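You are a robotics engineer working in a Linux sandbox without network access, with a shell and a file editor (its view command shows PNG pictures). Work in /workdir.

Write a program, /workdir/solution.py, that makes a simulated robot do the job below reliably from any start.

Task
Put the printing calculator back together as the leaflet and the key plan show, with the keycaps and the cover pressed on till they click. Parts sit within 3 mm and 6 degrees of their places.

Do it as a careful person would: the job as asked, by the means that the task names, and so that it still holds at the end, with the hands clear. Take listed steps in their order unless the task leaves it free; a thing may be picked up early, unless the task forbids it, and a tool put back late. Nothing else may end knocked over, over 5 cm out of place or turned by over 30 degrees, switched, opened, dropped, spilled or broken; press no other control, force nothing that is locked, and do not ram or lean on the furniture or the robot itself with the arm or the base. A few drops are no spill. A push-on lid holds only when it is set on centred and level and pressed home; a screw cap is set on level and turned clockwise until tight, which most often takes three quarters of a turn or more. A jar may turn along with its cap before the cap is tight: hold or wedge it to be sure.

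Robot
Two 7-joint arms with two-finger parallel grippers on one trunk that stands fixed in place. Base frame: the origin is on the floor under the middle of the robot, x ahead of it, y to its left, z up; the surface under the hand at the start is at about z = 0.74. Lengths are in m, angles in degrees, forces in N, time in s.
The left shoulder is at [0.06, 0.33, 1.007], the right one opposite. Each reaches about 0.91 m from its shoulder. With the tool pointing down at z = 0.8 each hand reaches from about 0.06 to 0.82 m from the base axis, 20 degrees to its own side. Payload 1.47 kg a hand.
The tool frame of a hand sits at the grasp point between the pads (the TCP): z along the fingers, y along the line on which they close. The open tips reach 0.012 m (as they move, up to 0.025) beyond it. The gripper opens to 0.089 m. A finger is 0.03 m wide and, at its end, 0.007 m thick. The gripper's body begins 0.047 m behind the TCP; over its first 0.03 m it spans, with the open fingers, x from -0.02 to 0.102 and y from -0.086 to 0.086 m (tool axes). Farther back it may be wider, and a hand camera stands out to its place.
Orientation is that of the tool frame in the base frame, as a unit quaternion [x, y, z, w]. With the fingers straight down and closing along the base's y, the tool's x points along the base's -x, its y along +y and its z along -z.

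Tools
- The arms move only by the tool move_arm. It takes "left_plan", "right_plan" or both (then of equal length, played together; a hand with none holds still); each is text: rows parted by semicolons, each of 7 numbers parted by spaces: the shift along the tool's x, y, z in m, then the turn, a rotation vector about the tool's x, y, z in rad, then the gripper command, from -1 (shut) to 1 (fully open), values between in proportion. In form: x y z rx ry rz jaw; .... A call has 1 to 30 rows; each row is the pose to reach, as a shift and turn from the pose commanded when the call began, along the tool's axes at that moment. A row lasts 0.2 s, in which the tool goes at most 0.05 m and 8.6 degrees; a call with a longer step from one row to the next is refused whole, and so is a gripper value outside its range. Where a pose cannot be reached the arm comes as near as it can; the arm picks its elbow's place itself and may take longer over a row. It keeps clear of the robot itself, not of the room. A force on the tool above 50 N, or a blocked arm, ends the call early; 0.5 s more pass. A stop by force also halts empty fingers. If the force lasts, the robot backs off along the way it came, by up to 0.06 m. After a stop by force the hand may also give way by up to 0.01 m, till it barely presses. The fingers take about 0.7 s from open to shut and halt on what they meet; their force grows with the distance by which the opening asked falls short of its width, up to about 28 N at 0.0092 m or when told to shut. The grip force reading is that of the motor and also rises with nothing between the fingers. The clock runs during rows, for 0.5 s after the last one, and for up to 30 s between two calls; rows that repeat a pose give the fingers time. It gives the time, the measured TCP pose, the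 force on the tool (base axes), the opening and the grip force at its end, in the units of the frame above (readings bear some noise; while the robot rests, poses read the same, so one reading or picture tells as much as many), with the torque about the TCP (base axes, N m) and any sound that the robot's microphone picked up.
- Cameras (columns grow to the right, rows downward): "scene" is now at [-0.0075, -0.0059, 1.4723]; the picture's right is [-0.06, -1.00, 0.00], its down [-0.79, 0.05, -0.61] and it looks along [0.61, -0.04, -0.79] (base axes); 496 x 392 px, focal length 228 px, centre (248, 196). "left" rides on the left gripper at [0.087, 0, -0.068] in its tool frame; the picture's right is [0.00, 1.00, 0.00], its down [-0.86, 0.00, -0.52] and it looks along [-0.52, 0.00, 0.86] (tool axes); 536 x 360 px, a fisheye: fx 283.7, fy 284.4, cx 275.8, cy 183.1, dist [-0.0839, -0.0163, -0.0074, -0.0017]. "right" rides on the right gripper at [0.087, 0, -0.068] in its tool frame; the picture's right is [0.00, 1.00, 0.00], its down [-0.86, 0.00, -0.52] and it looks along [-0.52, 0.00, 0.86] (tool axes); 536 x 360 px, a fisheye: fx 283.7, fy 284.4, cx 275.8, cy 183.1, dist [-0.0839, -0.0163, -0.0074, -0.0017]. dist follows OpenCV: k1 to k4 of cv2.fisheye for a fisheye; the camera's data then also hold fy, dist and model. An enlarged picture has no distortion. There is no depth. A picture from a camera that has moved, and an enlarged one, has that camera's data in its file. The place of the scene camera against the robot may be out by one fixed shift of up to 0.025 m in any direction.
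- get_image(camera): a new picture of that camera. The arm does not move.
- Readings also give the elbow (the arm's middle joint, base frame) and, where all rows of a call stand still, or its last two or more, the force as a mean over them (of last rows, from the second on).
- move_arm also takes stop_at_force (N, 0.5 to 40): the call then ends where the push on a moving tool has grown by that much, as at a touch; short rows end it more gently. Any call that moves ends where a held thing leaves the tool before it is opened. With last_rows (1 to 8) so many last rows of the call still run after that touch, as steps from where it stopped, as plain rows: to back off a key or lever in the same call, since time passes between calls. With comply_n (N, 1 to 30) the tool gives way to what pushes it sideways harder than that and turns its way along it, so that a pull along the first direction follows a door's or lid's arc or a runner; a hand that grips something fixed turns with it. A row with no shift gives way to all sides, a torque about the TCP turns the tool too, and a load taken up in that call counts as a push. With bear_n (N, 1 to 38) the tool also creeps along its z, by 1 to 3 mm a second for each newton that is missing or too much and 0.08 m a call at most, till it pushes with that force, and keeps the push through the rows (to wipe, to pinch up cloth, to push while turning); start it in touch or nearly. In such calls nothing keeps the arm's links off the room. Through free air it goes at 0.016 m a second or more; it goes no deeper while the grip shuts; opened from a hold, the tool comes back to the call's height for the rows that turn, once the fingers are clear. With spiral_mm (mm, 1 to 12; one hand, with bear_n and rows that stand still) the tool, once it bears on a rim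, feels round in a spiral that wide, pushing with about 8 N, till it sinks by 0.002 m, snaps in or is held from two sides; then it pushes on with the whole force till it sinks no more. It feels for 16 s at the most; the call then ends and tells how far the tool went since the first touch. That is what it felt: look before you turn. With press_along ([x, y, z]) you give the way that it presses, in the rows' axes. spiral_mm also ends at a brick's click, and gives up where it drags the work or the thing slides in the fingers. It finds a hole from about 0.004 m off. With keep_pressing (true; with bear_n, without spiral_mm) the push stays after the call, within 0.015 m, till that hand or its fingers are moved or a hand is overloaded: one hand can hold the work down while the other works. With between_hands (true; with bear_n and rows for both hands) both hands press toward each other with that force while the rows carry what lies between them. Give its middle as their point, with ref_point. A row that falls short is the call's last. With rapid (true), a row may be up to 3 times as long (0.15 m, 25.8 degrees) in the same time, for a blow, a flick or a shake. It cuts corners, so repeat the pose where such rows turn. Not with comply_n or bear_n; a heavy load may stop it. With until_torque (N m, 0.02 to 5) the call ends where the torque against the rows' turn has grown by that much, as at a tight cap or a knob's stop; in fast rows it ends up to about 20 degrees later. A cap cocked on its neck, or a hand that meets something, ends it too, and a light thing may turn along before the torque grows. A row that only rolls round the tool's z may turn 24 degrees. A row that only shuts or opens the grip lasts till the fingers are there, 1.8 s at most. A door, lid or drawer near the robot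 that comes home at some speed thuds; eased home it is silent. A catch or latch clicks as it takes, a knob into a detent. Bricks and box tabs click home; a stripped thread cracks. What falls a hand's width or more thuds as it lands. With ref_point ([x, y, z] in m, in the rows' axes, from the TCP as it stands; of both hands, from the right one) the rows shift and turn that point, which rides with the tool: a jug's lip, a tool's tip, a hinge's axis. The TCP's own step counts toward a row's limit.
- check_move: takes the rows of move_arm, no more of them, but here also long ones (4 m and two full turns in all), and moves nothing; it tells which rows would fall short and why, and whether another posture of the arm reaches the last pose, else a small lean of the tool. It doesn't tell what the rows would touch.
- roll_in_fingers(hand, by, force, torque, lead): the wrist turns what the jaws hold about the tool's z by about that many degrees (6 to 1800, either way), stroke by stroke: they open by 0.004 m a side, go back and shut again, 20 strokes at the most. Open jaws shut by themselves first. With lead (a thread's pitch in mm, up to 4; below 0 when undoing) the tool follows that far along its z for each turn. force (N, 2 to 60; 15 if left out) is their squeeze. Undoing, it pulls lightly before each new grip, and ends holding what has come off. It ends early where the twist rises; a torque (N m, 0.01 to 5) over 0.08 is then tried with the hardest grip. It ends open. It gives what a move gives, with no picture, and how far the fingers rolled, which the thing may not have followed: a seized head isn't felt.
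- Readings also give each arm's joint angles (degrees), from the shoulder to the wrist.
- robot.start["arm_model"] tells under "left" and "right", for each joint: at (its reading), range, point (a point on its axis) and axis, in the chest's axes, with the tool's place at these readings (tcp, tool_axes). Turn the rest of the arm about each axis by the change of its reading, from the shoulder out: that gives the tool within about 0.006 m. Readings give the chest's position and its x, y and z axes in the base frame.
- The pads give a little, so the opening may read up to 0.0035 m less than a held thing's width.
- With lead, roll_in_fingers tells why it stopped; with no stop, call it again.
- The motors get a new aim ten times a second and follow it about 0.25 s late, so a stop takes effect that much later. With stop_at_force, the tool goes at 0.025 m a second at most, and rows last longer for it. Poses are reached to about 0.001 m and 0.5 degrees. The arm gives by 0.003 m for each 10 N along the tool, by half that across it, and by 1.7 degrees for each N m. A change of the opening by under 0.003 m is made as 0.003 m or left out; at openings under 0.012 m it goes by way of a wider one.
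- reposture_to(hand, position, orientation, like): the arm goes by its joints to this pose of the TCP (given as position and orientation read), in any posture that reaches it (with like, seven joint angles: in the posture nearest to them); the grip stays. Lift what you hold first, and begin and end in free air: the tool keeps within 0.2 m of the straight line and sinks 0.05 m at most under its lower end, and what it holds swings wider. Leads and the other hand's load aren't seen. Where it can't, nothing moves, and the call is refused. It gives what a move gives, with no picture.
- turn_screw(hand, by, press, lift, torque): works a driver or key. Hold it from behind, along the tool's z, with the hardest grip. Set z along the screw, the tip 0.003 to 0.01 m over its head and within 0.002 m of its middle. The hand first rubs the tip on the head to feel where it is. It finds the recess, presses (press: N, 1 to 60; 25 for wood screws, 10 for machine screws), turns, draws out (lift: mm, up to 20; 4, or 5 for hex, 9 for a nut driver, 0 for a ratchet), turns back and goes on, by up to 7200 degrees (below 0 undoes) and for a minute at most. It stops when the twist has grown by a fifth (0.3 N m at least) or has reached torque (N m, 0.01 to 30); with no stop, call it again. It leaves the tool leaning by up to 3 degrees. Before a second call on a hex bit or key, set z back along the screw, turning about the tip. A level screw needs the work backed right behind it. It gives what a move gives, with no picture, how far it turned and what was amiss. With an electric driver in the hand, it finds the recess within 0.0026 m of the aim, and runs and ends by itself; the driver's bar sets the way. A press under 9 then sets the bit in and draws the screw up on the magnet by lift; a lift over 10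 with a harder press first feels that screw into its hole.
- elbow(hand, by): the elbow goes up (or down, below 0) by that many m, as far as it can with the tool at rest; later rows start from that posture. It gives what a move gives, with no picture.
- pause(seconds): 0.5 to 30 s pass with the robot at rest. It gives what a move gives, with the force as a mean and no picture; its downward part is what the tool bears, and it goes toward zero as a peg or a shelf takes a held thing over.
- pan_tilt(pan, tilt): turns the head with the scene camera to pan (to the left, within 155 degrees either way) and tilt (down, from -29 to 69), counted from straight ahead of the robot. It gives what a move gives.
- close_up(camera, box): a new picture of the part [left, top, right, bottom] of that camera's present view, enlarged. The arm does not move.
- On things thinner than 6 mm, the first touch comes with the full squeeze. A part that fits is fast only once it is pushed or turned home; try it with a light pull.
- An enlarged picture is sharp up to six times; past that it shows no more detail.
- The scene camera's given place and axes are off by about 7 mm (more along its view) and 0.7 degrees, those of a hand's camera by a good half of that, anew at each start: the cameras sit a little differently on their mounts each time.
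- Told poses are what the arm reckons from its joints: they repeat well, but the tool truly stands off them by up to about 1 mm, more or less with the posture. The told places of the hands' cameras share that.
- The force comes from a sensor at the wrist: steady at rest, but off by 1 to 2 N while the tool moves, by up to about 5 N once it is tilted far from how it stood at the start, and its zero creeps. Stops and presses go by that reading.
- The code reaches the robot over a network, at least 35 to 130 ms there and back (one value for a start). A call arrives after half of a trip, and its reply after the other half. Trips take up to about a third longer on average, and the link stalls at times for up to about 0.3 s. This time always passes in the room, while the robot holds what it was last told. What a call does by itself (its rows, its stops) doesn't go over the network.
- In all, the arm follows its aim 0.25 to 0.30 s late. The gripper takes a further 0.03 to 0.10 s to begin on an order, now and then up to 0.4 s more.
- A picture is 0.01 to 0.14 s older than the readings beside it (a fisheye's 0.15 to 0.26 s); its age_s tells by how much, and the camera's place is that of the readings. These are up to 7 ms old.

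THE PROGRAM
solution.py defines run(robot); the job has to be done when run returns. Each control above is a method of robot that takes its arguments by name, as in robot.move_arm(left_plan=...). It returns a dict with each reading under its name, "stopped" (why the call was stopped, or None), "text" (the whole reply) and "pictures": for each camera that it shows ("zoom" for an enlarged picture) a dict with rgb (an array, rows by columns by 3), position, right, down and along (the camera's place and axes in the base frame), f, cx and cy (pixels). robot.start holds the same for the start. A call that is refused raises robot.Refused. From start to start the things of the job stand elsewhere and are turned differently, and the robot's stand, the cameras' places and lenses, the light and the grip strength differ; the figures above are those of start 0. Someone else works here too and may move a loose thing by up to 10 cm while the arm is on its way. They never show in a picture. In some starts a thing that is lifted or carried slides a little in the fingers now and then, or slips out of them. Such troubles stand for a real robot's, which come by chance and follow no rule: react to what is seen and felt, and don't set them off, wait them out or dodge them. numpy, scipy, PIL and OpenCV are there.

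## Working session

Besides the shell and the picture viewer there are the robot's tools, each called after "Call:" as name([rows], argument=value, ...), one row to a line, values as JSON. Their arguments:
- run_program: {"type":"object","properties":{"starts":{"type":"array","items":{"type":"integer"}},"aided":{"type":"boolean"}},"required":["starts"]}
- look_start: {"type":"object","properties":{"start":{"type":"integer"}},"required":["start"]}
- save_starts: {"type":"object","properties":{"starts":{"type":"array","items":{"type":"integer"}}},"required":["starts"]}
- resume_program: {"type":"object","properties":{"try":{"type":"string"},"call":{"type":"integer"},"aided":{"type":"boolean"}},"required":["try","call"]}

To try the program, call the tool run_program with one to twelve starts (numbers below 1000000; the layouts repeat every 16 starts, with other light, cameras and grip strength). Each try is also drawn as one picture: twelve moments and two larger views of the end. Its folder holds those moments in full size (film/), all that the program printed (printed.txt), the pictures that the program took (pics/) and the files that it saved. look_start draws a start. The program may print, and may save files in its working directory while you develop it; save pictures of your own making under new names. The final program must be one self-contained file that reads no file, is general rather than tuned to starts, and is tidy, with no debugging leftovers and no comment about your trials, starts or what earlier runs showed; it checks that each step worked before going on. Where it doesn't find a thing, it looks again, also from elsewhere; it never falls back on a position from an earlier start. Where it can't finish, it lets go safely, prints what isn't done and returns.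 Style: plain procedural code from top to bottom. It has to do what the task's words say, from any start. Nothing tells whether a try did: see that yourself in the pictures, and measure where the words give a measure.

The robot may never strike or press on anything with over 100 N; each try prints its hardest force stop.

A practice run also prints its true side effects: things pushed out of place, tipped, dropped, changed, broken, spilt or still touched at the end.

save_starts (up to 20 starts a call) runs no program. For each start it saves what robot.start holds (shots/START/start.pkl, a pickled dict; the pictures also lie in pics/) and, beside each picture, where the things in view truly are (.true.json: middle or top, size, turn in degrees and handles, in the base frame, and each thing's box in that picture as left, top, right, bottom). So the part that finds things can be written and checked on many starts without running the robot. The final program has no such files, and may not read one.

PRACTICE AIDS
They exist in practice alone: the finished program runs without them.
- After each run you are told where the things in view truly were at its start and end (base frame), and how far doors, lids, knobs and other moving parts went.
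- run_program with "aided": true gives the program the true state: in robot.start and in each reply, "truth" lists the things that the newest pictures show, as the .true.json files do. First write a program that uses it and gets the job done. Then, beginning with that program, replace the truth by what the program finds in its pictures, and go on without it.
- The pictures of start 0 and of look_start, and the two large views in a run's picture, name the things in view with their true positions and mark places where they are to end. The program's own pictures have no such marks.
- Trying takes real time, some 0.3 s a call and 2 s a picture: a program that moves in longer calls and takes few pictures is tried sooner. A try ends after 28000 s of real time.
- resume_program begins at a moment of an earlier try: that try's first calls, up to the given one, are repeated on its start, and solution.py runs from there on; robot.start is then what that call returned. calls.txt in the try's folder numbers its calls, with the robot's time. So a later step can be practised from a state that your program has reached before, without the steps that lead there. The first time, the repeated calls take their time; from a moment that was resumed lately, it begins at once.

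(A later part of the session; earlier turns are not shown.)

```bash
cd /workdir; cat src/e_see.py src/f_room.py
```

```text
# ---------------------------------------------------------------- finding things in pictures

PALETTE = {"wood": (145, 100, 56), "white": (205, 185, 145), "grey": (112, 118, 105), "slate": (65, 68, 64),
           "black": (38, 35, 29), "purple": (85, 42, 85), "red": (190, 75, 32), "blue": (42, 70, 118)}


def tones(rgb):
    r, g, b = np.moveaxis(np.log(np.asarray(rgb, np.float32) + 8), -1, 0)
    return np.stack([g / 0.3, (b - r) / 0.17, (g - (r + b) / 2) / 0.15], -1)


def colour_maps(image):
    """For each colour of the palette, how much each pixel shows it, with the table's wood as the white balance."""
    lit = image[::3, ::3][image[::3, ::3, 0] > 25]
    wood = WOOD
    if len(lit):
        warmth = tones(lit)[:, 1]
        wood = np.median(lit[warmth < np.percentile(warmth, 15) + 0.7], axis=0)
    seen = tones(image * (WOOD / wood))
    likeness = {name: (1 + ((seen - tones(rgb)) ** 2).sum(-1) / 4) ** -3 for name, rgb in PALETTE.items()}
    total = sum(likeness.values())
    return {name: value / total for name, value in {**likeness, "ground": likeness["wood"]}.items()}


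def covered(view, blocks):
    """The pixels that the blocks cover."""
    mask = np.zeros(view.image.shape[:2], np.uint8)
    for pose, corners in blocks:
        cv2.fillConvexPoly(mask, cv2.convexHull(pixels(view, corners, pose).astype(np.int32)), 1)
    return mask > 0


def distance_map(mask):
    return cv2.distanceTransform((~mask).astype(np.uint8), cv2.DIST_L2, 5)


def grown(mask, by):
    return distance_map(mask) <= by


def shrunk(mask, by):
    return distance_map(~mask) > by


def clutter_maps(job, view, name):
    """Colour maps for a part that may lie on anything: all but its main colour is ground, and its likes are blanked."""
    maps, scale = colour_maps(view.image), view.f / (view.pose[2, 3] - TABLE)
    colours = kind_of(name).looks[0][0]
    main, *lesser = colours.split()
    known = {**job.loose, **{other: job.calculator @ SEATS[other] for other in job.fitted}}
    likes = [(pose, box(kind_of(other).size)) for other, pose in known.items() if kind_of(other).looks[0][0] == colours]
    blank = covered(view, likes + view.gripper) | grown(shrunk(maps["wood"] > 0.5, 8 * scale), 9 * scale)
    maps = {colour: picture * ~blank * (colour not in lesser) for colour, picture in maps.items()}
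    return {**maps, "ground": 1 - maps[main]}


def shows(view, picture, points):
    """The values of a map of the view at these points; 0 outside it."""
    spots = pixels(view, points)
    return sample(picture, spots) * ((spots > 0) & (spots < picture.shape[::-1])).all(-1)


def spot(views, name, places, lifts=(0,), most=1):
    """The likeliest poses, with their scores, of a thing of this kind near one of the places (x, y).

    lifts are the heights above the table at which it may lie.
    """
    kind = kind_of(name)
    x, y, z = kind.size / 2
    centres = np.vstack([np.c_[places, np.full(len(places), TABLE + lift + z)] for lift in lifts])
    if name != "rest":
        centres = centres[shows(views[0], views[0].colours["wood"], centres) < 0.8]
    if not len(centres):
        return []
    yaws = np.arange(0, kind.period, min(7.5, 200 * kind.grain / norm(kind.size[:2])))
    scores = np.zeros((len(yaws), len(centres)))
    for view in views:
        looks = [(sum(view.colours[colour] for colour in colours.split()), points) for colours, points in kind.looks]
        for score, yaw in zip(scores, yaws):
            shares = [shows(view, picture, centres[:, None] + apply(turn("z", yaw), points)).mean(1) for picture, points in looks]
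            if z:
                around = [apply(turn("z", yaw), rim(x + 2 * kind.grain, y + 2 * kind.grain, at)) for at in (-z, z)]
                shares.append(shows(view, view.colours["ground"], centres[:, None, None] + around).max(1).mean(1))
            score += np.prod(np.add(shares, 0.05), axis=0) / len(views)
    found = []
    while len(found) < most and scores.max() > 0.1:
        i, j = np.unravel_index(scores.argmax(), scores.shape)
        found.append((scores[i, j], shift(*centres[j]) @ turn("z", yaws[i])))
        scores[:, norm(centres - centres[j], axis=1) < max(1.9 * y, x)] = 0
    return found


def places_near(centre, radius, grain):
    steps = np.arange(-radius, radius + 0.1, grain)
    return grid(centre[0] + steps, centre[1] + steps, 0)[:, :2]


def hidden(eye, points, blocks):
    """Which points lie behind one of the blocks, each given as its pose and its corners."""
    behind = np.zeros(len(points), bool)
    for pose, corners in blocks:
        start, end = apply(inv(pose), points), apply(inv(pose), eye)
        low, high = (corners.min(0) - 0.6 - start) / (end - start), (corners.max(0) + 0.6 - start) / (end - start)
        enter, leave = np.minimum(low, high).max(1), np.maximum(low, high).min(1)
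        behind |= (enter < leave) & (enter > 0) & (enter < 1)
    return behind


def outline(view, pose, shape):
    """Points along the outline of a shape as the view shows it, and the outward directions in the picture."""
    spots = pixels(view, shape.points, pose)
    order = np.arange(len(spots)) if shape.flat else cv2.convexHull(spots.astype(np.float32), returnPoints=False).ravel()
    order = np.r_[order, order[0]]
    sides = np.diff(spots[order], axis=0)
    lengths = norm(sides, axis=1) + 1e-9
    run = np.r_[0, np.cumsum(lengths)]
    at = np.arange(2, run[-1], max(4, run[-1] / 400))
    side = np.searchsorted(run, at) - 1
    part = ((at - run[side]) / lengths[side])[:, None]
    points = shape.points[order[side]] * (1 - part) + shape.points[order[side + 1]] * part
    return points, np.c_[sides[side, 1], -sides[side, 0]] / lengths[side, None]


def find_edges(view, pose, shapes, reach, blocks):
    """For points on the shapes' outlines, the strongest fitting edge within reach in the picture."""
    found = []
    for shape in shapes:
        points, outward = outline(view, pose, shape)
        spots = pixels(view, points, pose)
        scale = view.f / np.maximum(apply(inv(view.pose) @ pose, points)[:, 2], 10)
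        span = np.maximum(reach * scale, 2.5)[:, None]
        keep = ((spots > span) & (spots < view.image.shape[1::-1] - span)).all(1)
        in_front = [*blocks, *view.gripper, *((pose, own) for own in shape.behind)]
        keep[keep] = ~hidden(view.pose[:3, 3], apply(pose, points[keep]), in_front)
        if not keep.any():
            continue
        points, outward, spots, scale, span = points[keep], outward[keep], spots[keep], scale[keep], span[keep]
        across = np.linspace(-1, 1, int(np.clip(4 * span.max(), 11, 161)) | 1)
        offsets = span * across
        profile = sample(view.image, spots[:, None] + offsets[..., None] * outward[:, None])
        slope = np.gradient(profile, axis=1) / (span[..., None] * (across[1] - across[0]))
        strength = norm(slope, axis=2) if shape.step is None else -slope @ unit(shape.step)
        best = (strength * (1 - 0.4 * across ** 2)).argmax(1)[:, None]
        peak = np.take_along_axis(strength, best, 1)
        share = np.clip(strength - 0.6 * peak, 0, None) * (abs(offsets - np.take_along_axis(offsets, best, 1)) < 2) + 1e-9
        at = spots + outward * ((share * offsets).sum(1) / share.sum(1))[:, None]
        clear = (peak[:, 0] > 2) & (best[:, 0] > 0) & (best[:, 0] < len(across) - 1)
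        found.append((points, at, outward, shape.weight * clear * np.clip(peak[:, 0] / 12, 0.2, 1), scale))
    return [np.concatenate(column) for column in zip(*found)]


def misses(sightings, pose):
    """By how many pixels the outlines' points lie outside the edges that were found for them."""
    return np.concatenate([((pixels(view, points, pose) - at) * outward).sum(1) for view, points, at, outward, *_ in sightings])


def fit(views, pose, shapes, sigma, reaches, blocks=()):
    """Refines a pose till the shapes' outlines lie on the views' edges; also gives the share of them that does.

    sigma tells how far the pose may be off, along and about its own axes.
    """
    prior, trust = pose, np.array(sigma, float) ** -2
    for reach in reaches:
        sightings = [(view, *found) for view in views if (found := find_edges(view, pose, shapes, reach, blocks))]
        if sum(np.count_nonzero(weight) for *_, weight, _ in sightings) < 8:
            return pose, 0.0
        weight, scale = np.hstack([sighting[4:] for sighting in sightings])
        for tolerance in (0.5, 0.5, 0.2, 0.2, 0.2):
            miss = misses(sightings, pose)
            slope = np.stack([misses(sightings, pose @ twist(step)) - miss for step in np.eye(6) * 0.01], 1) / 0.01
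            noise = np.maximum(reach * scale * tolerance, 0.7)
            count = weight / (1 + (miss / noise) ** 2) ** 2 / noise ** 2 / 10
            pull = slope.T @ (count * miss) + trust * untwist(inv(prior) @ pose)
            pose = pose @ twist(-np.linalg.solve(slope.T @ (count[:, None] * slope) + np.diag(trust), pull))
    return pose, np.mean((weight > 0) & (abs(miss) < np.maximum(1.2, 0.3 * scale)))


def face_picture(outlines):
    ink = np.zeros((280, 280), np.uint8)
    cv2.fillPoly(ink, [np.round(points[:, :2] * 20 + 139.5).astype(np.int32) for points in outlines], 255)
    return cv2.GaussianBlur(cv2.resize(ink, (56, 56), interpolation=cv2.INTER_AREA).astype(np.float32), (0, 0), 1)


FACES = {key: face_picture(legend_outlines(key) + [RED_BAR.points[[0, 2, 6, 4]]]) for key in LEGENDS}
FACES["socket"] = face_picture([box(6.5)[[0, 2, 6, 4]]])


def facing(view, pose):
    """How squarely the view sees the top of the part in this pose: from 1 to -1, where it sees the underside."""
    return unit(view.pose[:3, 3] - pose[:3, 3]) @ pose[:3, 2]


def read_key(view, pose):
    """The likeness, the legend (or "socket") and the full pose of the cap whose outline fits this pose."""
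    if facing(view, pose) < 0:
        pose = pose @ turn("x", 180)
    steps = np.arange(-7.375, 7.5, 0.25)
    label = np.stack(np.broadcast_arrays(steps, steps[:, None], 7.7), -1)
    readings = []
    for yaw in (0, 90, 180, 270):
        ink = -sample(view.image, pixels(view, label, pose @ turn("z", yaw)))[..., 1]
        readings += [(cv2.matchTemplate(ink, picture, cv2.TM_CCOEFF_NORMED).max(), key, yaw) for key, picture in FACES.items()]
    likeness, key, yaw = max(readings)
    if DEBUG: DEBUG.append(sorted(readings)[-2:])  # DBG
    return likeness, key, pose @ turn("z", yaw) @ turn("x", 180 * (key == "socket"))


def fit_calculator(job, view, pose, sigma, reaches, blocks=()):
    """Fits the calculator, with the cover and the caps that are on it by now."""
    shapes = CALCULATOR_EDGES + [edge(STEM + (x, y, 0), LIGHTER) for key, (x, y) in STEMS.items() if key not in job.fitted]
    shapes += [] if "cover" in job.fitted else [BAY]
    for name in job.fitted:
        marks = edges_of(name) if name in STEMS else edges_of(name)[1:] if name == "cover" else []
        shapes += [edge(apply(SEATS[name], shape.points), shape.step, 0.3, shape.flat) for shape in marks]
    own = [(pose @ inv(job.calculator) @ at, corners) for at, corners in calculator_blocks(job)]
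    return fit([view], pose, shapes, sigma, reaches, own + list(blocks))


def find_calculator(job, view, places):
    """The calculator's pose, if the view shows it standing near one of the places."""
    best, best_share = None, 0.6
    for _, guess in spot([view], "calculator", places):
        for start in sorted(places_near((0, 0), 20, 10), key=norm):
            pose, share = fit_calculator(job, view, guess @ shift(*start), (10, 10, 10, 0.7, 0.7, 3), (7, 4, 2, 1, 0.6))
            if share > best_share:
                best, best_share = pose, share
            if share > 0.8:
                break
    P("   calculator found", best_share)  # DBG
    return best


# ---------------------------------------------------------------- room for the gripper

BOARD_HEIGHT, BOARD_SLOPE = 280.0, 0.6
GRIPPER_BODY = [block(-26, 26, -54, 54, -85, -47), block(26, 106, -17, 17, -100, -58), block(-58, 50, -54, 54, -250, -85)]


def finger_blocks(gap):
    tip, face = tip_length(gap), gap / 2
    finger = [block(-13, 13, face, face + 8, tip - 3, tip), block(-16, 16, face, face + 8, tip - 42, tip - 3),
              block(-8.5, 8.5, face + 8, face + 15, tip - 42, tip - 8),
              block(-10, 10, face, face + 35, tip - 62, tip - 46), block(-10, 10, face, face + 53, tip - 80, tip - 62)]
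    return finger + [corners * (1, -1, 1) for corners in finger]


def lattice(corners, step):
    sides = [np.linspace(low, high, int((high - low) / step) + 2) for low, high in zip(corners.min(0), corners.max(0))]
    return np.array(list(product(*sides)))


@cache
def gripper_points(gap):
    return np.vstack([lattice(corners, 5 if corners[:, 2].max() > 0 else 12) for corners in finger_blocks(gap)]
                     + [lattice(corners, 30) for corners in GRIPPER_BODY])


def own_gripper(job, hand):
    return [(tool_pose(job, hand), corners) for corners in finger_blocks(finger_gap(job, hand)) + GRIPPER_BODY[:1]]


def calculator_blocks(job):
    return ([(job.calculator, corners) for corners in CALCULATOR_BLOCKS]
            + [(job.calculator @ SEATS[name], box(kind_of(name).size)) for name in job.fitted])


def rest_blocks(job):
    return [] if job.rest is None else [(job.rest, corners) for corners in REST_BLOCKS]


def loose_blocks(job, but=None):
    return [(pose, box(kind_of(name).size)) for name, pose in job.loose.items() if name != but]


def obstacles(job, but=None):
    return calculator_blocks(job) + rest_blocks(job) + loose_blocks(job, but)


def distances(points, blocks):
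    """How far each point is from the nearest of the blocks, each given as its pose and its corners."""
    least = np.full(len(points), np.inf)
    for pose, corners in blocks:
        local = (points - pose[:3, 3]) @ pose[:3, :3]
        outside = np.maximum(np.maximum(corners.min(0) - local, local - corners.max(0)), 0)
        least = np.minimum(least, (outside ** 2).sum(1))
    return np.sqrt(least)


def board_distances(job, points):
    """How far each point is from the leaflet and the key plan, which lean back."""
    height = points[:, 2] - TABLE
    feet = points - np.outer(height, (BOARD_SLOPE, 0, 1))
    return np.where(height < BOARD_HEIGHT, sample(job.map.to_boards, pixels(job.map, feet)), np.inf)


def room(job, tool, gap, blocks):
    """The gripper's least distance from the table, the boards and the blocks."""
    points = apply(tool, gripper_points(gap))
    low = points[points[:, 2] < TABLE + 90]
    return min(points[:, 2].min() - TABLE, board_distances(job, points).min() - 5, distances(low, blocks).min(initial=99))


# ---------------------------------------------------------------- going from place to place

def drawn_in(job, hand, pose):
    """The pose, drawn toward the shoulder as far as the arm's reach and the boards demand."""
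    step = shift(*unit((job.shoulder[hand] - pose[:3, 3])[:2]) * 4)
    for _ in range(40):
        clear = job.map is None or board_distances(job, apply(pose, gripper_points(FULL_GAP))).min() > 15
        if clear and wrist(job, hand, pose)[0] < MOST_STRETCH:
            break
        pose = step @ pose
    return pose


def way_up(job, hand, pose):
    poses = [pose]
    while poses[-1][2, 3] < TRAVEL_HEIGHT - 1:
        poses.append(drawn_in(job, hand, shift(z=min(30, TRAVEL_HEIGHT - poses[-1][2, 3])) @ poses[-1]))
    return poses


def travel(job, hand, goal, gap=None):
    """Takes the tool over everything on the table to the goal, turning the way its last joint allows."""
    up, down = way_up(job, hand, job.aim[hand]), way_up(job, hand, goal)[::-1]
    a, b = up[-1], down[0]
    joint = job.reading[hand + "_joint angles"][6] * SIDE[hand]
    spin_a = joint + (wrist(job, hand, a)[1] - joint + 180) % 360 - 180
    spin_b = wrist(job, hand, b)[1]
    count = int(max(apart(a, b)[0] / 38, (abs(spin_b - spin_a) + apart(a, b)[0] / 8) / 7)) + 1
    across = [tool_at(job, hand, (a + t * (b - a))[:3, 3], (a + t * (b - a))[:3, 2], spin_a + t * (spin_b - spin_a))
              for t in np.arange(1, count) / count]
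    across = [drawn_in(job, hand, pose) for pose in across] + [b]
    legs = np.array_split(np.array(across), min(int(apart(a, b)[0] / 320) + 1, len(across)))
    return ((len(up) == 1 or follow(job, hand, up[1:])) and all(swing(job, hand, leg) for leg in legs)
            and follow(job, hand, down, gap, pace=30))


def park(job, hand):
    """Takes the hand out of the way of the other one and of the scene camera."""
    place = np.array([230, 580 * SIDE[hand], TABLE + 270])
    if norm(job.aim[hand][:3, 3] - place) > 10:
        spin = np.clip(job.reading[hand + "_joint angles"][6] * SIDE[hand], -90, 90)
        travel(job, hand, tool_at(job, hand, place, DOWN, spin))


def go(job, hand, goal, gap=None):
    park(job, OTHER[hand])
    return travel(job, hand, goal, gap)
```

```bash
cd /workdir; cat src/g_plan.py src/h_survey.py
```

```text
# ---------------------------------------------------------------- choosing grips

OPENING, HOVER = 8, 45.0
PITCHES = (0, 10, -10, 20, -20, 30, -30, 40, -40, 50, -50)


def tool_on(yaw, pitch, gap, spare):
    """The tool pose whose fingers end level with the origin, pitched about the line on which they close.

    The lower corner of pitched pads lies spare mm beyond the origin.
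    """
    pose = turn("z", yaw) @ turn("y", 180 + pitch)
    side = np.sign(-pitch)
    corner = apply(pose, (13 * side, 0, tip_length(gap) - 3))
    return shift(*np.r_[unit(pose[:2, 0]) * side * spare, 3] - corner) @ pose


def grip_at(pose, width, cost=0.0, opening=OPENING):
    """A way to hold a part: the tool's pose in the part's frame, the width between the pads, and their gap before."""
    return SimpleNamespace(pose=pose, width=width, cost=cost, gap=width + opening)


@cache
def grips_of(name):
    """The ways to hold a part that stands upright."""
    kind, grips = kind_of(name), []
    for (yaw, width, depth, along), flip, pitch in product(kind.holds, (0, 180), PITCHES):
        run = abs(apply(turn("z", yaw), kind.size)[0])
        pose = turn("z", yaw) @ shift(along, 0, kind.size[2] / 2 - depth) @ tool_on(flip, pitch, width, min(13, run / 4))
        grips.append(grip_at(pose, width, abs(along) / 15 + abs(depth - kind.holds[0][2]) / 4))
    return grips


@cache
def corner_grips(name):
    """Grips across a corner of the part, by which it can be turned from one face onto the next."""
    grips = []
    for yaw, over, flip, pitch in product(range(0, 360, 90), (0, 180), (0, 180), (35, 55)):
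        axes = turn("z", yaw) @ turn("x", over)
        size = size_in(name, inv(axes))
        tool = turn("y", 180 + pitch) @ turn("z", flip)
        x, _, z = 4.2 - size / 2 - apply(tool, grid((-13, 13), [0], tip_length(size[1]) - 3)).min(0)
        if size[1] + OPENING < FULL_GAP and not (kind_of(name).round and yaw % 180):
            grips.append(grip_at(axes @ shift(x, 0, z) @ tool, size[1]))
    return grips


@cache
def tight_grips(name, face):
    """Grips from this face with just the tips or corners of the pads, for a part that lies between other things."""
    grips = []
    for yaw, depth, along, flip, pitch in product((0, 90), (9, 6.5, 4.5), (0, -5, 5), (0, 180), PITCHES):
        axes = inv(FACES_UP[face]) @ turn("z", yaw)
        size = size_in(name, inv(axes))
        pose = axes @ shift(along, 0, size[2] / 2 - depth) @ tool_on(flip, pitch, size[1], 0)
        grips += [grip_at(pose, size[1], (9 - depth) / 1.5 + abs(along) / 10 + (OPENING - opening) / 4, opening)
                  for opening in (OPENING, 4)]
    return grips


def strain(job, hand, tools):
    """How awkward each pose is for this arm; infinite where it, or the hover above it, is out of reach."""
    stretch, spin = wrist(job, hand, tools)
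    lean = np.degrees(np.arccos(np.clip(-tools[..., 2, 2], -1, 1)))
    across = np.maximum(-SIDE[hand] * tools[..., 1, 3], 0)
    cost = (lean / 10 + 4 * np.maximum(-tools[..., 2, 0], 0) + (spin / 130) ** 2 + np.maximum(stretch - 610, 0) / 30
            + (across / 150) ** 2)
    return np.where(reaches(job, hand, tools) & reaches(job, hand, shift(z=HOVER) @ tools) & (lean < 68), cost, np.inf)


def cramp(job, tool, gap, blocks):
    """How tight it is round the gripper; infinite where it would touch something."""
    space = room(job, tool, gap, blocks)
    return np.inf if space < 0.5 else max(4 - space, 0) / 2


def alike(name, pose):
    """The poses in which the part lies just as it does in this one."""
    rolls = (0, 15, -15) if kind_of(name).round else (0,)
    turns = (0,) if name in STEMS else range(0, 360, kind_of(name).period)
    return [pose @ turn("z", yaw) @ turn("x", roll) for yaw in turns for roll in rolls]


def plan(job, name, start, goal, grips=None):
    """The easiest way to carry a part from the start to the goal; None if there is none."""
    grips = grips or (corner_grips(name) if tumbled(name, start) or tumbled(name, goal) else grips_of(name))
    poses = [np.array(alike(name, end)) for end in (start, goal)]
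    tools = [np.array([options @ grip.pose for grip in grips]) for options in poses]
    costs = np.array([strain(job, hand, tools[0])[:, :, None] + strain(job, hand, tools[1])[:, None] for hand in HANDS])
    costs += [[[[grip.cost + 2 * job.failed.count((hand, id(grip)))]] for grip in grips] for hand in HANDS]
    blocks = obstacles(job, but=name)
    tightness = cache(lambda end, g, i: cramp(job, tools[end][g, i], grips[g].gap, blocks))
    best, best_cost = None, np.inf
    for h, g, i, j in zip(*np.unravel_index(costs.argsort(None), costs.shape)):
        cost = costs[h, g, i, j]
        for end, option in enumerate((i, j)):
            if cost < best_cost:
                cost += tightness(end, g, option)
        if cost < best_cost:
            best_cost = cost
            best = SimpleNamespace(cost=cost, name=name, hand=HANDS[h], grip=grips[g], start=poses[0][i], goal=poses[1][j])
    return best


def way_to_seat(job, name, start):
    return plan(job, name, start, job.calculator @ shift(z=kind_of(name).free) @ SEATS[name])


def free_places(job, name, keep_clear):
    """A few places on the table with room for the part and for the gripper round it, the handiest first."""
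    size = kind_of(name).size
    places = grid(range(300, 701, 20), range(-480, 481, 20), TABLE + size[2] / 2)
    borders = np.minimum(shows(job.map, job.map.to_edge, places), shows(job.map, job.map.to_boards, places))
    space = np.minimum(distances(places, obstacles(job, but=name) + keep_clear), borders - 30) - norm(size[:2]) / 2
    costs = np.maximum(45 - space, 0) / 8 + norm(places[:, :2] - (480, 0), axis=1) / 100
    costs[space < 15] = np.inf
    chosen = []
    while len(chosen) < 5 and costs.min() < np.inf:
        chosen.append(places[costs.argmin()])
        costs[norm(places - chosen[-1], axis=1) < 90] = np.inf
    return chosen


def cost_of(way):
    return way.cost if way else np.inf


def way_aside(job, name, keep_clear=(), falls=FACES_UP[:1], onward=lambda pose: 0, grips=None):
    """The easiest way to a free place on the table, counting what onward gives as the cost of going on from there."""
    best, best_cost = None, np.inf
    turns = range(0, 360 if name in STEMS else kind_of(name).period, 45)
    for (rank, place), fall, yaw in product(enumerate(free_places(job, name, list(keep_clear))), falls, turns):
        goal = lying(name, place, heading(job.loose[name]) + yaw, fall)
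        way = plan(job, name, job.loose[name], goal, grips)
        cost = cost_of(way) + rank / 2
        if cost < best_cost:
            cost += onward(goal)
        if cost < best_cost:
            best, best_cost = way, cost
    return best


def way_upright(job, name):
    """A way to lay a fallen part upright, or else onto a side from which it can be."""
    def onward(pose):
        return min(cost_of(plan(job, name, pose, lying(name, pose[:3, 3], yaw))) for yaw in range(0, 360, 45))

    return way_aside(job, name) or way_aside(job, name, falls=FALLS[1:], onward=onward)


def way_out(job, name):
    """A way to lift a small part from between other things and to lay it on the table with the same face up."""
    if kind_of(name).size.max() > 40:
        return None
    start, blocks = job.loose[name], obstacles(job, but=name)
    face = np.argmax([fall[2, :3] @ start[2, :3] for fall in FACES_UP])
    grips = [grip for grip in tight_grips(name, face) if cramp(job, start @ grip.pose, grip.gap, blocks) < np.inf]
    grips = sorted(grips, key=lambda grip: grip.cost)[:150]
    return way_aside(job, name, falls=[FACES_UP[face]], grips=grips) if grips else None


# ---------------------------------------------------------------- the table as the scene camera shows it

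MAP_LOW, MAP_HIGH, FARTHEST = (220, -680), (1040, 620), 950


def places_in(view, mask, name):
    kind = kind_of(name)
    axes = [np.arange(low, high, kind.grain) for low, high in zip(MAP_LOW, MAP_HIGH)]
    centres = np.stack(np.meshgrid(*axes, TABLE + kind.size[2] / 2), -1).reshape(-1, 3)
    return centres[shows(view, mask.astype(np.float32), centres) > 0.5, :2]


def picture_table(job, pan=0):
    for hand in HANDS:
        park(job, hand)
    job.robot.pan_tilt(pan=pan, tilt=52)
    job.lens["scene"] = job.robot.get_image(camera="scene")["pictures"]["scene"]
    return [close_up(job, "scene", block(x0, x1, y, y + 440, TABLE, TABLE + 50))
            for x0, x1 in ((240, 580), (580, 1020)) for y in (-670, -250, 170)]


def find_rest(top, taken):
    """The pose of the wooden rest, which shows by the shaded sides of its pegs and rails; None if it doesn't."""
    green = top.image[..., 1]
    shade = np.clip((cv2.medianBlur(green.astype(np.uint8), 15) / (green + 1) - 1.03) / 0.1, 0, 1)
    shade *= ~grown(shrunk(taken, 4), 12) & (top.to_edge > 25) & (top.ground[..., 0] < FARTHEST)
    top.colours["shade"] = cv2.GaussianBlur(shade.astype(np.float32), (0, 0), 1.5)
    busy = cv2.GaussianBlur(top.colours["shade"], (0, 0), 35)
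    found = spot([top], "rest", places_in(top, busy > 0.35 * busy.max(), "rest"))
    P("   rest", found and found[0][0])  # DBG
    return found[0][1] if found and found[0][0] > 0.15 else None


def map_table(job, tiles):
    """Notes where the table, the calculator, the boards and the rest are; tells whether the calculator shows."""
    top = top_view(tiles, MAP_LOW, MAP_HIGH, TABLE, 1.0)
    wood = (top.colours["wood"] > 0.5) & top.seen
    bare = top.ground[shrunk(wood, 12)]
    table = grown(covered(top, [(np.eye(4), np.vstack([bare, bare * (0, 1, 1) + (MAP_HIGH[0], 0, 0)]))]), 12)
    top.to_edge = distance_map(~table)
    solid = table & ~wood
    pose = find_calculator(job, top, places_in(top, grown(cv2.blur(top.colours["blue"], (9, 9)) > 0.6, 120), "calculator"))
    if pose is None and job.map is not None:
        pose, share = fit_calculator(job, top, job.calculator, (3, 3, 3, 0.7, 0.7, 1), (3, 2, 1, 0.6))
        pose = pose if share > 0.4 else None
    if pose is None:
        return False
    job.calculator = pose
    solid &= ~grown(covered(top, calculator_blocks(job)), 3)
    core = grown(shrunk(table & ~grown(shrunk(~solid, 7), 7), 48), 48)
    boards = shrunk(core, 25) | grown(core, 25) & solid & (top.colours["slate"] < 0.3)
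    top.to_boards = distance_map(boards)
    top.islands = solid & ~boards & (top.to_edge > 8) & (top.ground[..., 0] < FARTHEST)
    rest = find_rest(top, solid | ~table | covered(top, calculator_blocks(job)))
    job.map, job.rest = top, job.rest if rest is None else rest
    return True


def leads_in(view, mask, names):
    """Where loose parts of these kinds seem to lie within the mask: a list of kinds and poses."""
    leads = []
    for name in names:
        for score, pose in spot([view], name, places_in(view, mask, name), most=14 if name == "cap" else 1):
            if score > 0.45:
                leads.append((name, pose))
                mask = mask & ~covered(view, [(pose, box(kind_of(name).size + 4))])
    return leads
```

```bash
cd /workdir; cat src/i_look.py
```

```text
# ---------------------------------------------------------------- looking with the hand cameras

# The sides from which a hand looks at a place: its lean away from the shoulder and the angle of its last joint.
SIDES = ((0.6, 0), (0.3, 100), (0.3, -100), (0, 0))


def lookout(job, hand, target, distance, lean, spin):
    """The tool pose from which the hand's camera has the target in its middle; None if the arm can't get there."""
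    outward = unit(np.r_[(target - job.shoulder[hand])[:2], 0])
    tool = shift(*target)
    for _ in range(3):
        tool = tool_at(job, hand, tool[:3, 3], DOWN + lean * outward, spin)
        tool = shift(*target - apply(tool @ job.seat[hand], (0, 0, distance))) @ tool
    clear = job.map is None or room(job, tool, FULL_GAP, obstacles(job)) > 15
    return tool if clear and reaches(job, hand, tool) else None


def calculator_view(job, hand):
    view = close_up(job, hand, apply(job.calculator, block(-110, 110, -145, 145, 30, 30)))
    view.colours = colour_maps(view.image)
    return view


def measure_calculator(job, hand, blocks=()):
    """Refines the calculator's pose from where the hand is; tells whether it stands about where it was."""
    view = close_up(job, hand, apply(job.calculator, block(-80, 80, -120, 58, 30, 45)))
    pose, share = fit_calculator(job, view, job.calculator, (3, 3, 2, 0.3, 0.3, 1), (4, 2, 1, 0.6, 0.4), blocks)
    P("   calc share %.2f" % share, "change", six(inv(job.calculator) @ pose))  # DBG
    snap("calc", view, pose)  # DBG
    if share > 0.45:
        job.calculator = pose
    return share > 0.45


def calibrate(job, hand):
    """Works out how the hand's camera sits on its mount from views of the calculator; tells whether they agree."""
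    target = apply(job.calculator, (0, -25, 35))
    tools = [lookout(job, hand, target, distance, lean, spin)
             for spin, distance, lean in product(range(-120, 121, 30), (205, 330), (0.15, 0.55, 1.0))]
    tools = [tool for tool in tools if tool is not None]
    chosen = [0] if tools else []
    while 0 < len(chosen) < min(6, len(tools)):
        chosen.append(np.argmax([min(np.dot(apart(tool, tools[i]), (0.4, 1)) for i in chosen) for tool in tools]))
    sightings = []
    for i in sorted(chosen):
        if go(job, hand, tools[i], FULL_GAP):
            view = calculator_view(job, hand)
            pose = find_calculator(job, view, places_near(job.calculator[:2, 3], 50, 5))
            if pose is not None:
                job.calculator = pose
                sightings.append((view.told, inv(view.pose) @ pose))
    if len(sightings) < 3:
        return False

    def misfits(guess):
        standing = on_table(*guess[6:9]) @ shift(z=guess[9])
        seen = [untwist(inv(standing) @ told @ twist(guess[:6]) @ pose) / (0.6, 0.6, 0.6, 0.2, 0.2, 0.15)
                for told, pose in sightings]
        return np.r_[np.ravel(seen), guess[:6] / (5, 5, 9, 0.5, 0.5, 0.5), guess[9] / 0.2]

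    solution = least_squares(misfits, np.r_[np.zeros(6), job.calculator[:2, 3], heading(job.calculator), 0])
    P("calibrated", hand, len(tools), len(sightings), solution.x, abs(solution.fun).max(), solution.fun[:-7].reshape(-1, 6).std(0))  # DBG
    if abs(solution.fun).max() > 6:
        return False
    job.mount[hand], job.calculator = twist(solution.x[:6]), on_table(*solution.x[6:9])
    return True


def calibrate_scene(job, before):
    """Shifts the scene camera's place till it shows the calculator where the hands have found it.

    It must still stand where that camera showed it before.
    """
    picture_table(job)
    view = calculator_view(job, "scene")
    seen = find_calculator(job, view, places_near(job.calculator[:2, 3], 60, 5))
    P("scene sees", seen is not None and (six(seen), six(before)))  # DBG
    if seen is None or apart(seen, job.calculator)[1] > 3 or norm((seen - before)[:2, 3]) > 15:
        return False
    job.mount["scene"] = inv(view.told) @ job.calculator @ inv(seen) @ view.pose
    P("scene mount", six(job.mount["scene"]))  # DBG
    return True


def first_poses(job, views, name, guess, within):
    """Poses from which to fit a part near the guess, each with whether it may be propped on something and a bonus."""
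    kind, single = kind_of(name), len(views) == 1
    for view in views:
        view.colours = colour_maps(view.image) if single else clutter_maps(job, view, name)
    found = spot(views, name, places_near(guess[:2, 3], within, kind.grain), (0,) if single else range(0, 64, 4))
    P("   spotted", found and found[0][0])  # DBG
    upright = [pose @ turn("z", yaw) for score, pose in found if score > 0.25 for yaw in range(0, 180, 90 if single else 30)]
    fallen = [pose @ shift(z=(size_in(name, fall) - kind.size)[2] / 2) @ fall for pose in upright for fall in kind.falls]
    propped = [(pose, True, -0.08) for pose in [guess] + upright]
    if single:
        return [(guess, False, 0.03), *((pose, False, 0) for pose in upright), *((pose, False, -0.05) for pose in fallen), *propped]
    shapes = [edge(kind.edges[0].points, PURPLER)] if name == "cartridge" else kind.edges
    rough = [fit(views, pose, shapes, (8, 8, 8, 30, 30, 30), (9, 6, 4, 3))[0] for pose in upright + fallen]
    return propped + [(pose, True, -0.08) for pose in rough]


def fit_loose(job, views, name, guess, within):
    """The pose of a loose part near the guess and the share of its outlines that shows."""
    kind = kind_of(name)
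    reaches = (3 * kind.grain, 1.5 * kind.grain, 1.5, 0.8, 0.5)
    best, best_share, best_score = guess, 0, 0
    for start, propped, bonus in first_poses(job, views, name, guess, within):
        if best_score < 1 + bonus:
            height, tilt = (8, 12) if propped else (0.7, 0.3)
            up = abs(start[2, :3]).round()
            sigma = np.r_[np.where(up, height, 8), np.where(up, 10, tilt) * (0.001 if kind.round else 1, 1, 1)]
            pose, share = fit(views, start, kind.edges, sigma, reaches, obstacles(job))
            score = share + bonus - 0.1 * (name == "cartridge" and max(facing(view, pose) for view in views) < 0.2)
            if score > best_score:
                best, best_share, best_score = pose, share, score
    return best, best_share


def identify_cap(job, views, name, pose, guess):
    """The name and the full pose of the cap whose outline fits this pose, and whether its legend shows.

    What the views leave open is taken from the guess. A cap that has fallen over counts as the next missing one
    till it is upright again; the name is None if this may be no cap at all.
    """
    likeness, key, pose = max((read_key(view, pose) for view in views), key=lambda reading: reading[0])
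    P("   read", key, "%.2f" % likeness, "facing", np.array([facing(view, pose) for view in views]))  # DBG
    on_side = abs(pose[2, 2]) < 0.7
    legible = likeness + 0.2 * (key == name) + 0.12 * on_side > 0.85
    if legible and key in STEMS and pose[2, 2] > 0.7:
        return key, pose, True
    if not (legible and key in STEMS):
        overs = (0,) if legible else (0, 180)
        pose = nearest([pose @ turn("z", yaw) @ turn("x", over) for yaw in range(0, 360, 90) for over in overs], guess)
    distance, angle = apart(pose, guess)
    if legible or name in STEMS and distance < 10 and angle < 20 or len(views) > 1 and on_side:
        return name if name in STEMS else next(key for key in missing(job) if key in STEMS), pose, False
    return None, pose, False


def locate(job, views, name, guess, within):
    """Notes the loose part of this kind that the views show near the guess; gives its own name, or None.

    From several views together it is also found where it lies on something.
    """
    pose, share = fit_loose(job, views, name, guess, within)
    P("   located", name, len(views), "share %.2f" % share, six(pose), "off", (pose - guess)[:3, 3], "up", pose[2, :3])  # DBG
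    for view in views: snap("locate " + name, view, pose, guess)  # DBG
    legible = False
    if kind_of(name) is KINDS["cap"]:
        name, pose, legible = identify_cap(job, views, name, pose, guess)
    elif name == "cartridge" and all(abs(facing(view, pose)) < 0.2 for view in views):
        pose = nearest([pose, pose @ turn("x", 180), pose @ turn("y", 180), pose @ turn("z", 180)], guess)
    if name is None or name in job.fitted or share < (0.45 if legible else 0.6):
        return None
    job.loose[name] = pose
    return name


def part_view(job, hand, name, guess, within):
    span = norm(kind_of(name).size[:2]) / 2 + within + 25
    return close_up(job, hand, block(-span, span, -span, span, 0, 0) + guess[:3, 3])


def look_again(job, hand, name):
    """Finds a known part anew from where the hand is; tells whether it is still there."""
    guess = job.loose.pop(name)
    return locate(job, [part_view(job, hand, name, guess, 8)], name, guess, 8) == name


def look_down_on(job, point, side=SIDES[0]):
    """Brings a hand's camera over the point, unless one is there already; gives that hand, or None."""
    hands = sorted(HANDS, key=lambda hand: norm((point - job.shoulder[hand])[:2]))
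    for hand in hands if side == SIDES[0] else ():
        camera = job.aim[hand] @ job.seat[hand]
        aside = apply(inv(camera), point)
        if norm((camera[:3, 3] - point)[:2]) < 90 and 170 < aside[2] < 260 and norm(aside[:2]) < 80:
            return hand
    for lean, hand in product(sorted((0, 0.25, 0.55, 0.8, 1.1), key=lambda lean: abs(lean - side[0])), hands):
        tool = lookout(job, hand, point, 215, lean, side[1])
        if tool is not None and go(job, hand, tool, FULL_GAP):
            return hand
    return None


def inspect(job, name, guess):
    """Notes the part that lies near the guess, if it shows from one side or else from all sides together."""
    views = []
    for side in SIDES:
        hand = look_down_on(job, guess[:3, 3], side)
        if hand:
            views.append(part_view(job, hand, name, guess, 20))
            if aloft(name, guess):
                measure_calculator(job, hand, [(guess, box(kind_of(name).size))])
            elif locate(job, views[-1:], name, guess, 20):
                return
    if len(views) > 1:
        locate(job, views, name, guess, 20)


def missing(job):
    return [name for name in SEATS if name not in job.fitted and name not in job.loose]


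def missing_kinds(job):
    kinds = ["cap" if name in STEMS else name for name in missing(job)]
    return [kind for kind in ("cover", "roll", "cartridge", "platen", "cap") if kind in kinds]


def survey(job):
    """Brings the map and the places of the loose parts up to date; tells whether the calculator was found."""
    if not any(map_table(job, picture_table(job, pan)) for pan in (0, 15, -15)):
        return False
    known, job.loose = job.loose, {}
    leads = []
    for name, pose in leads_in(job.map, job.map.islands, missing_kinds(job)):
        same = [other for other in known if kind_of(other) is kind_of(name) and norm((known[other] - pose)[:2, 3]) < 7
                and (name == "cap" or abs((heading(known[other]) - heading(pose) + 90) % 180 - 90) < 15)]
        if same:
            job.loose[same[0]] = known.pop(same[0])
        else:
            leads.append((name, pose))
    leads += known.items()
    P("survey: kept", list(job.loose), "leads", [(n, p[:2, 3].round().tolist()) for n, p in leads])  # DBG
    snap_map(job)  # DBG
    here = np.array([300, -600])
    while leads:
        name, pose = leads.pop(np.argmin([norm(pose[:2, 3] - here) + 500 * (pose[1, 3] > 0) for _, pose in leads]))
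        here = pose[:2, 3]
        if name in missing(job) + missing_kinds(job):
            inspect(job, name, pose)
    return True


def search_calculator(job):
    """Looks on top of the calculator, from side after side, till no part is missing."""
    for side in SIDES:
        hand = missing(job) and look_down_on(job, apply(job.calculator, (0, 0, 40)), side)
        if hand:
            view = calculator_view(job, hand)
            for kind in missing_kinds(job):
                view.colours = clutter_maps(job, view, kind)
                places = apply(job.calculator, lattice(CASE * (1, 1, 0), KINDS[kind].grain))[::2, :2]
                leads = spot([view], kind, places, (35,), most=2)
                P("   on calculator", kind, [(round(s, 2), apply(inv(job.calculator), p[:3, 3]).round().tolist()) for s, p in leads])  # DBG
                snap("search", view, job.calculator)  # DBG
                for score, pose in leads:
                    if score > 0.4 and kind in missing_kinds(job):
                        inspect(job, kind, pose)


def sweep(job):
    """Goes over the table with the hand cameras, from behind the calculator on, till no part is missing."""
    places = grid(range(320, 900, 180), range(-630, 631, 180), TABLE)
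    places = places[shows(job.map, job.map.to_edge, places) > 0]
    for place in sorted(places, key=lambda place: norm(place - job.calculator[:3, 3] - (150, 0, 0))):
        hand = missing(job) and look_down_on(job, place + (0, 0, 40))
        if hand:
            view = close_up(job, hand, block(-170, 170, -170, 170, 0, 0) + place)
            top = top_view([view], place[:2] - 170, place[:2] + 170, TABLE, 1.0)
            bare = (shows(job.map, job.map.to_edge, top.ground) > 0) & (shows(job.map, job.map.to_boards, top.ground) > 0)
            known = calculator_blocks(job) + loose_blocks(job) + view.gripper
            leads = leads_in(top, top.seen & bare & ~covered(top, known), missing_kinds(job))
            P("   sweep", place, [(n, p[:2, 3].round().tolist()) for n, p in leads])  # DBG
            snap("sweep", view, shift(*place))  # DBG
            for kind, pose in leads:
                if kind in missing_kinds(job):
                    inspect(job, kind, pose)
```

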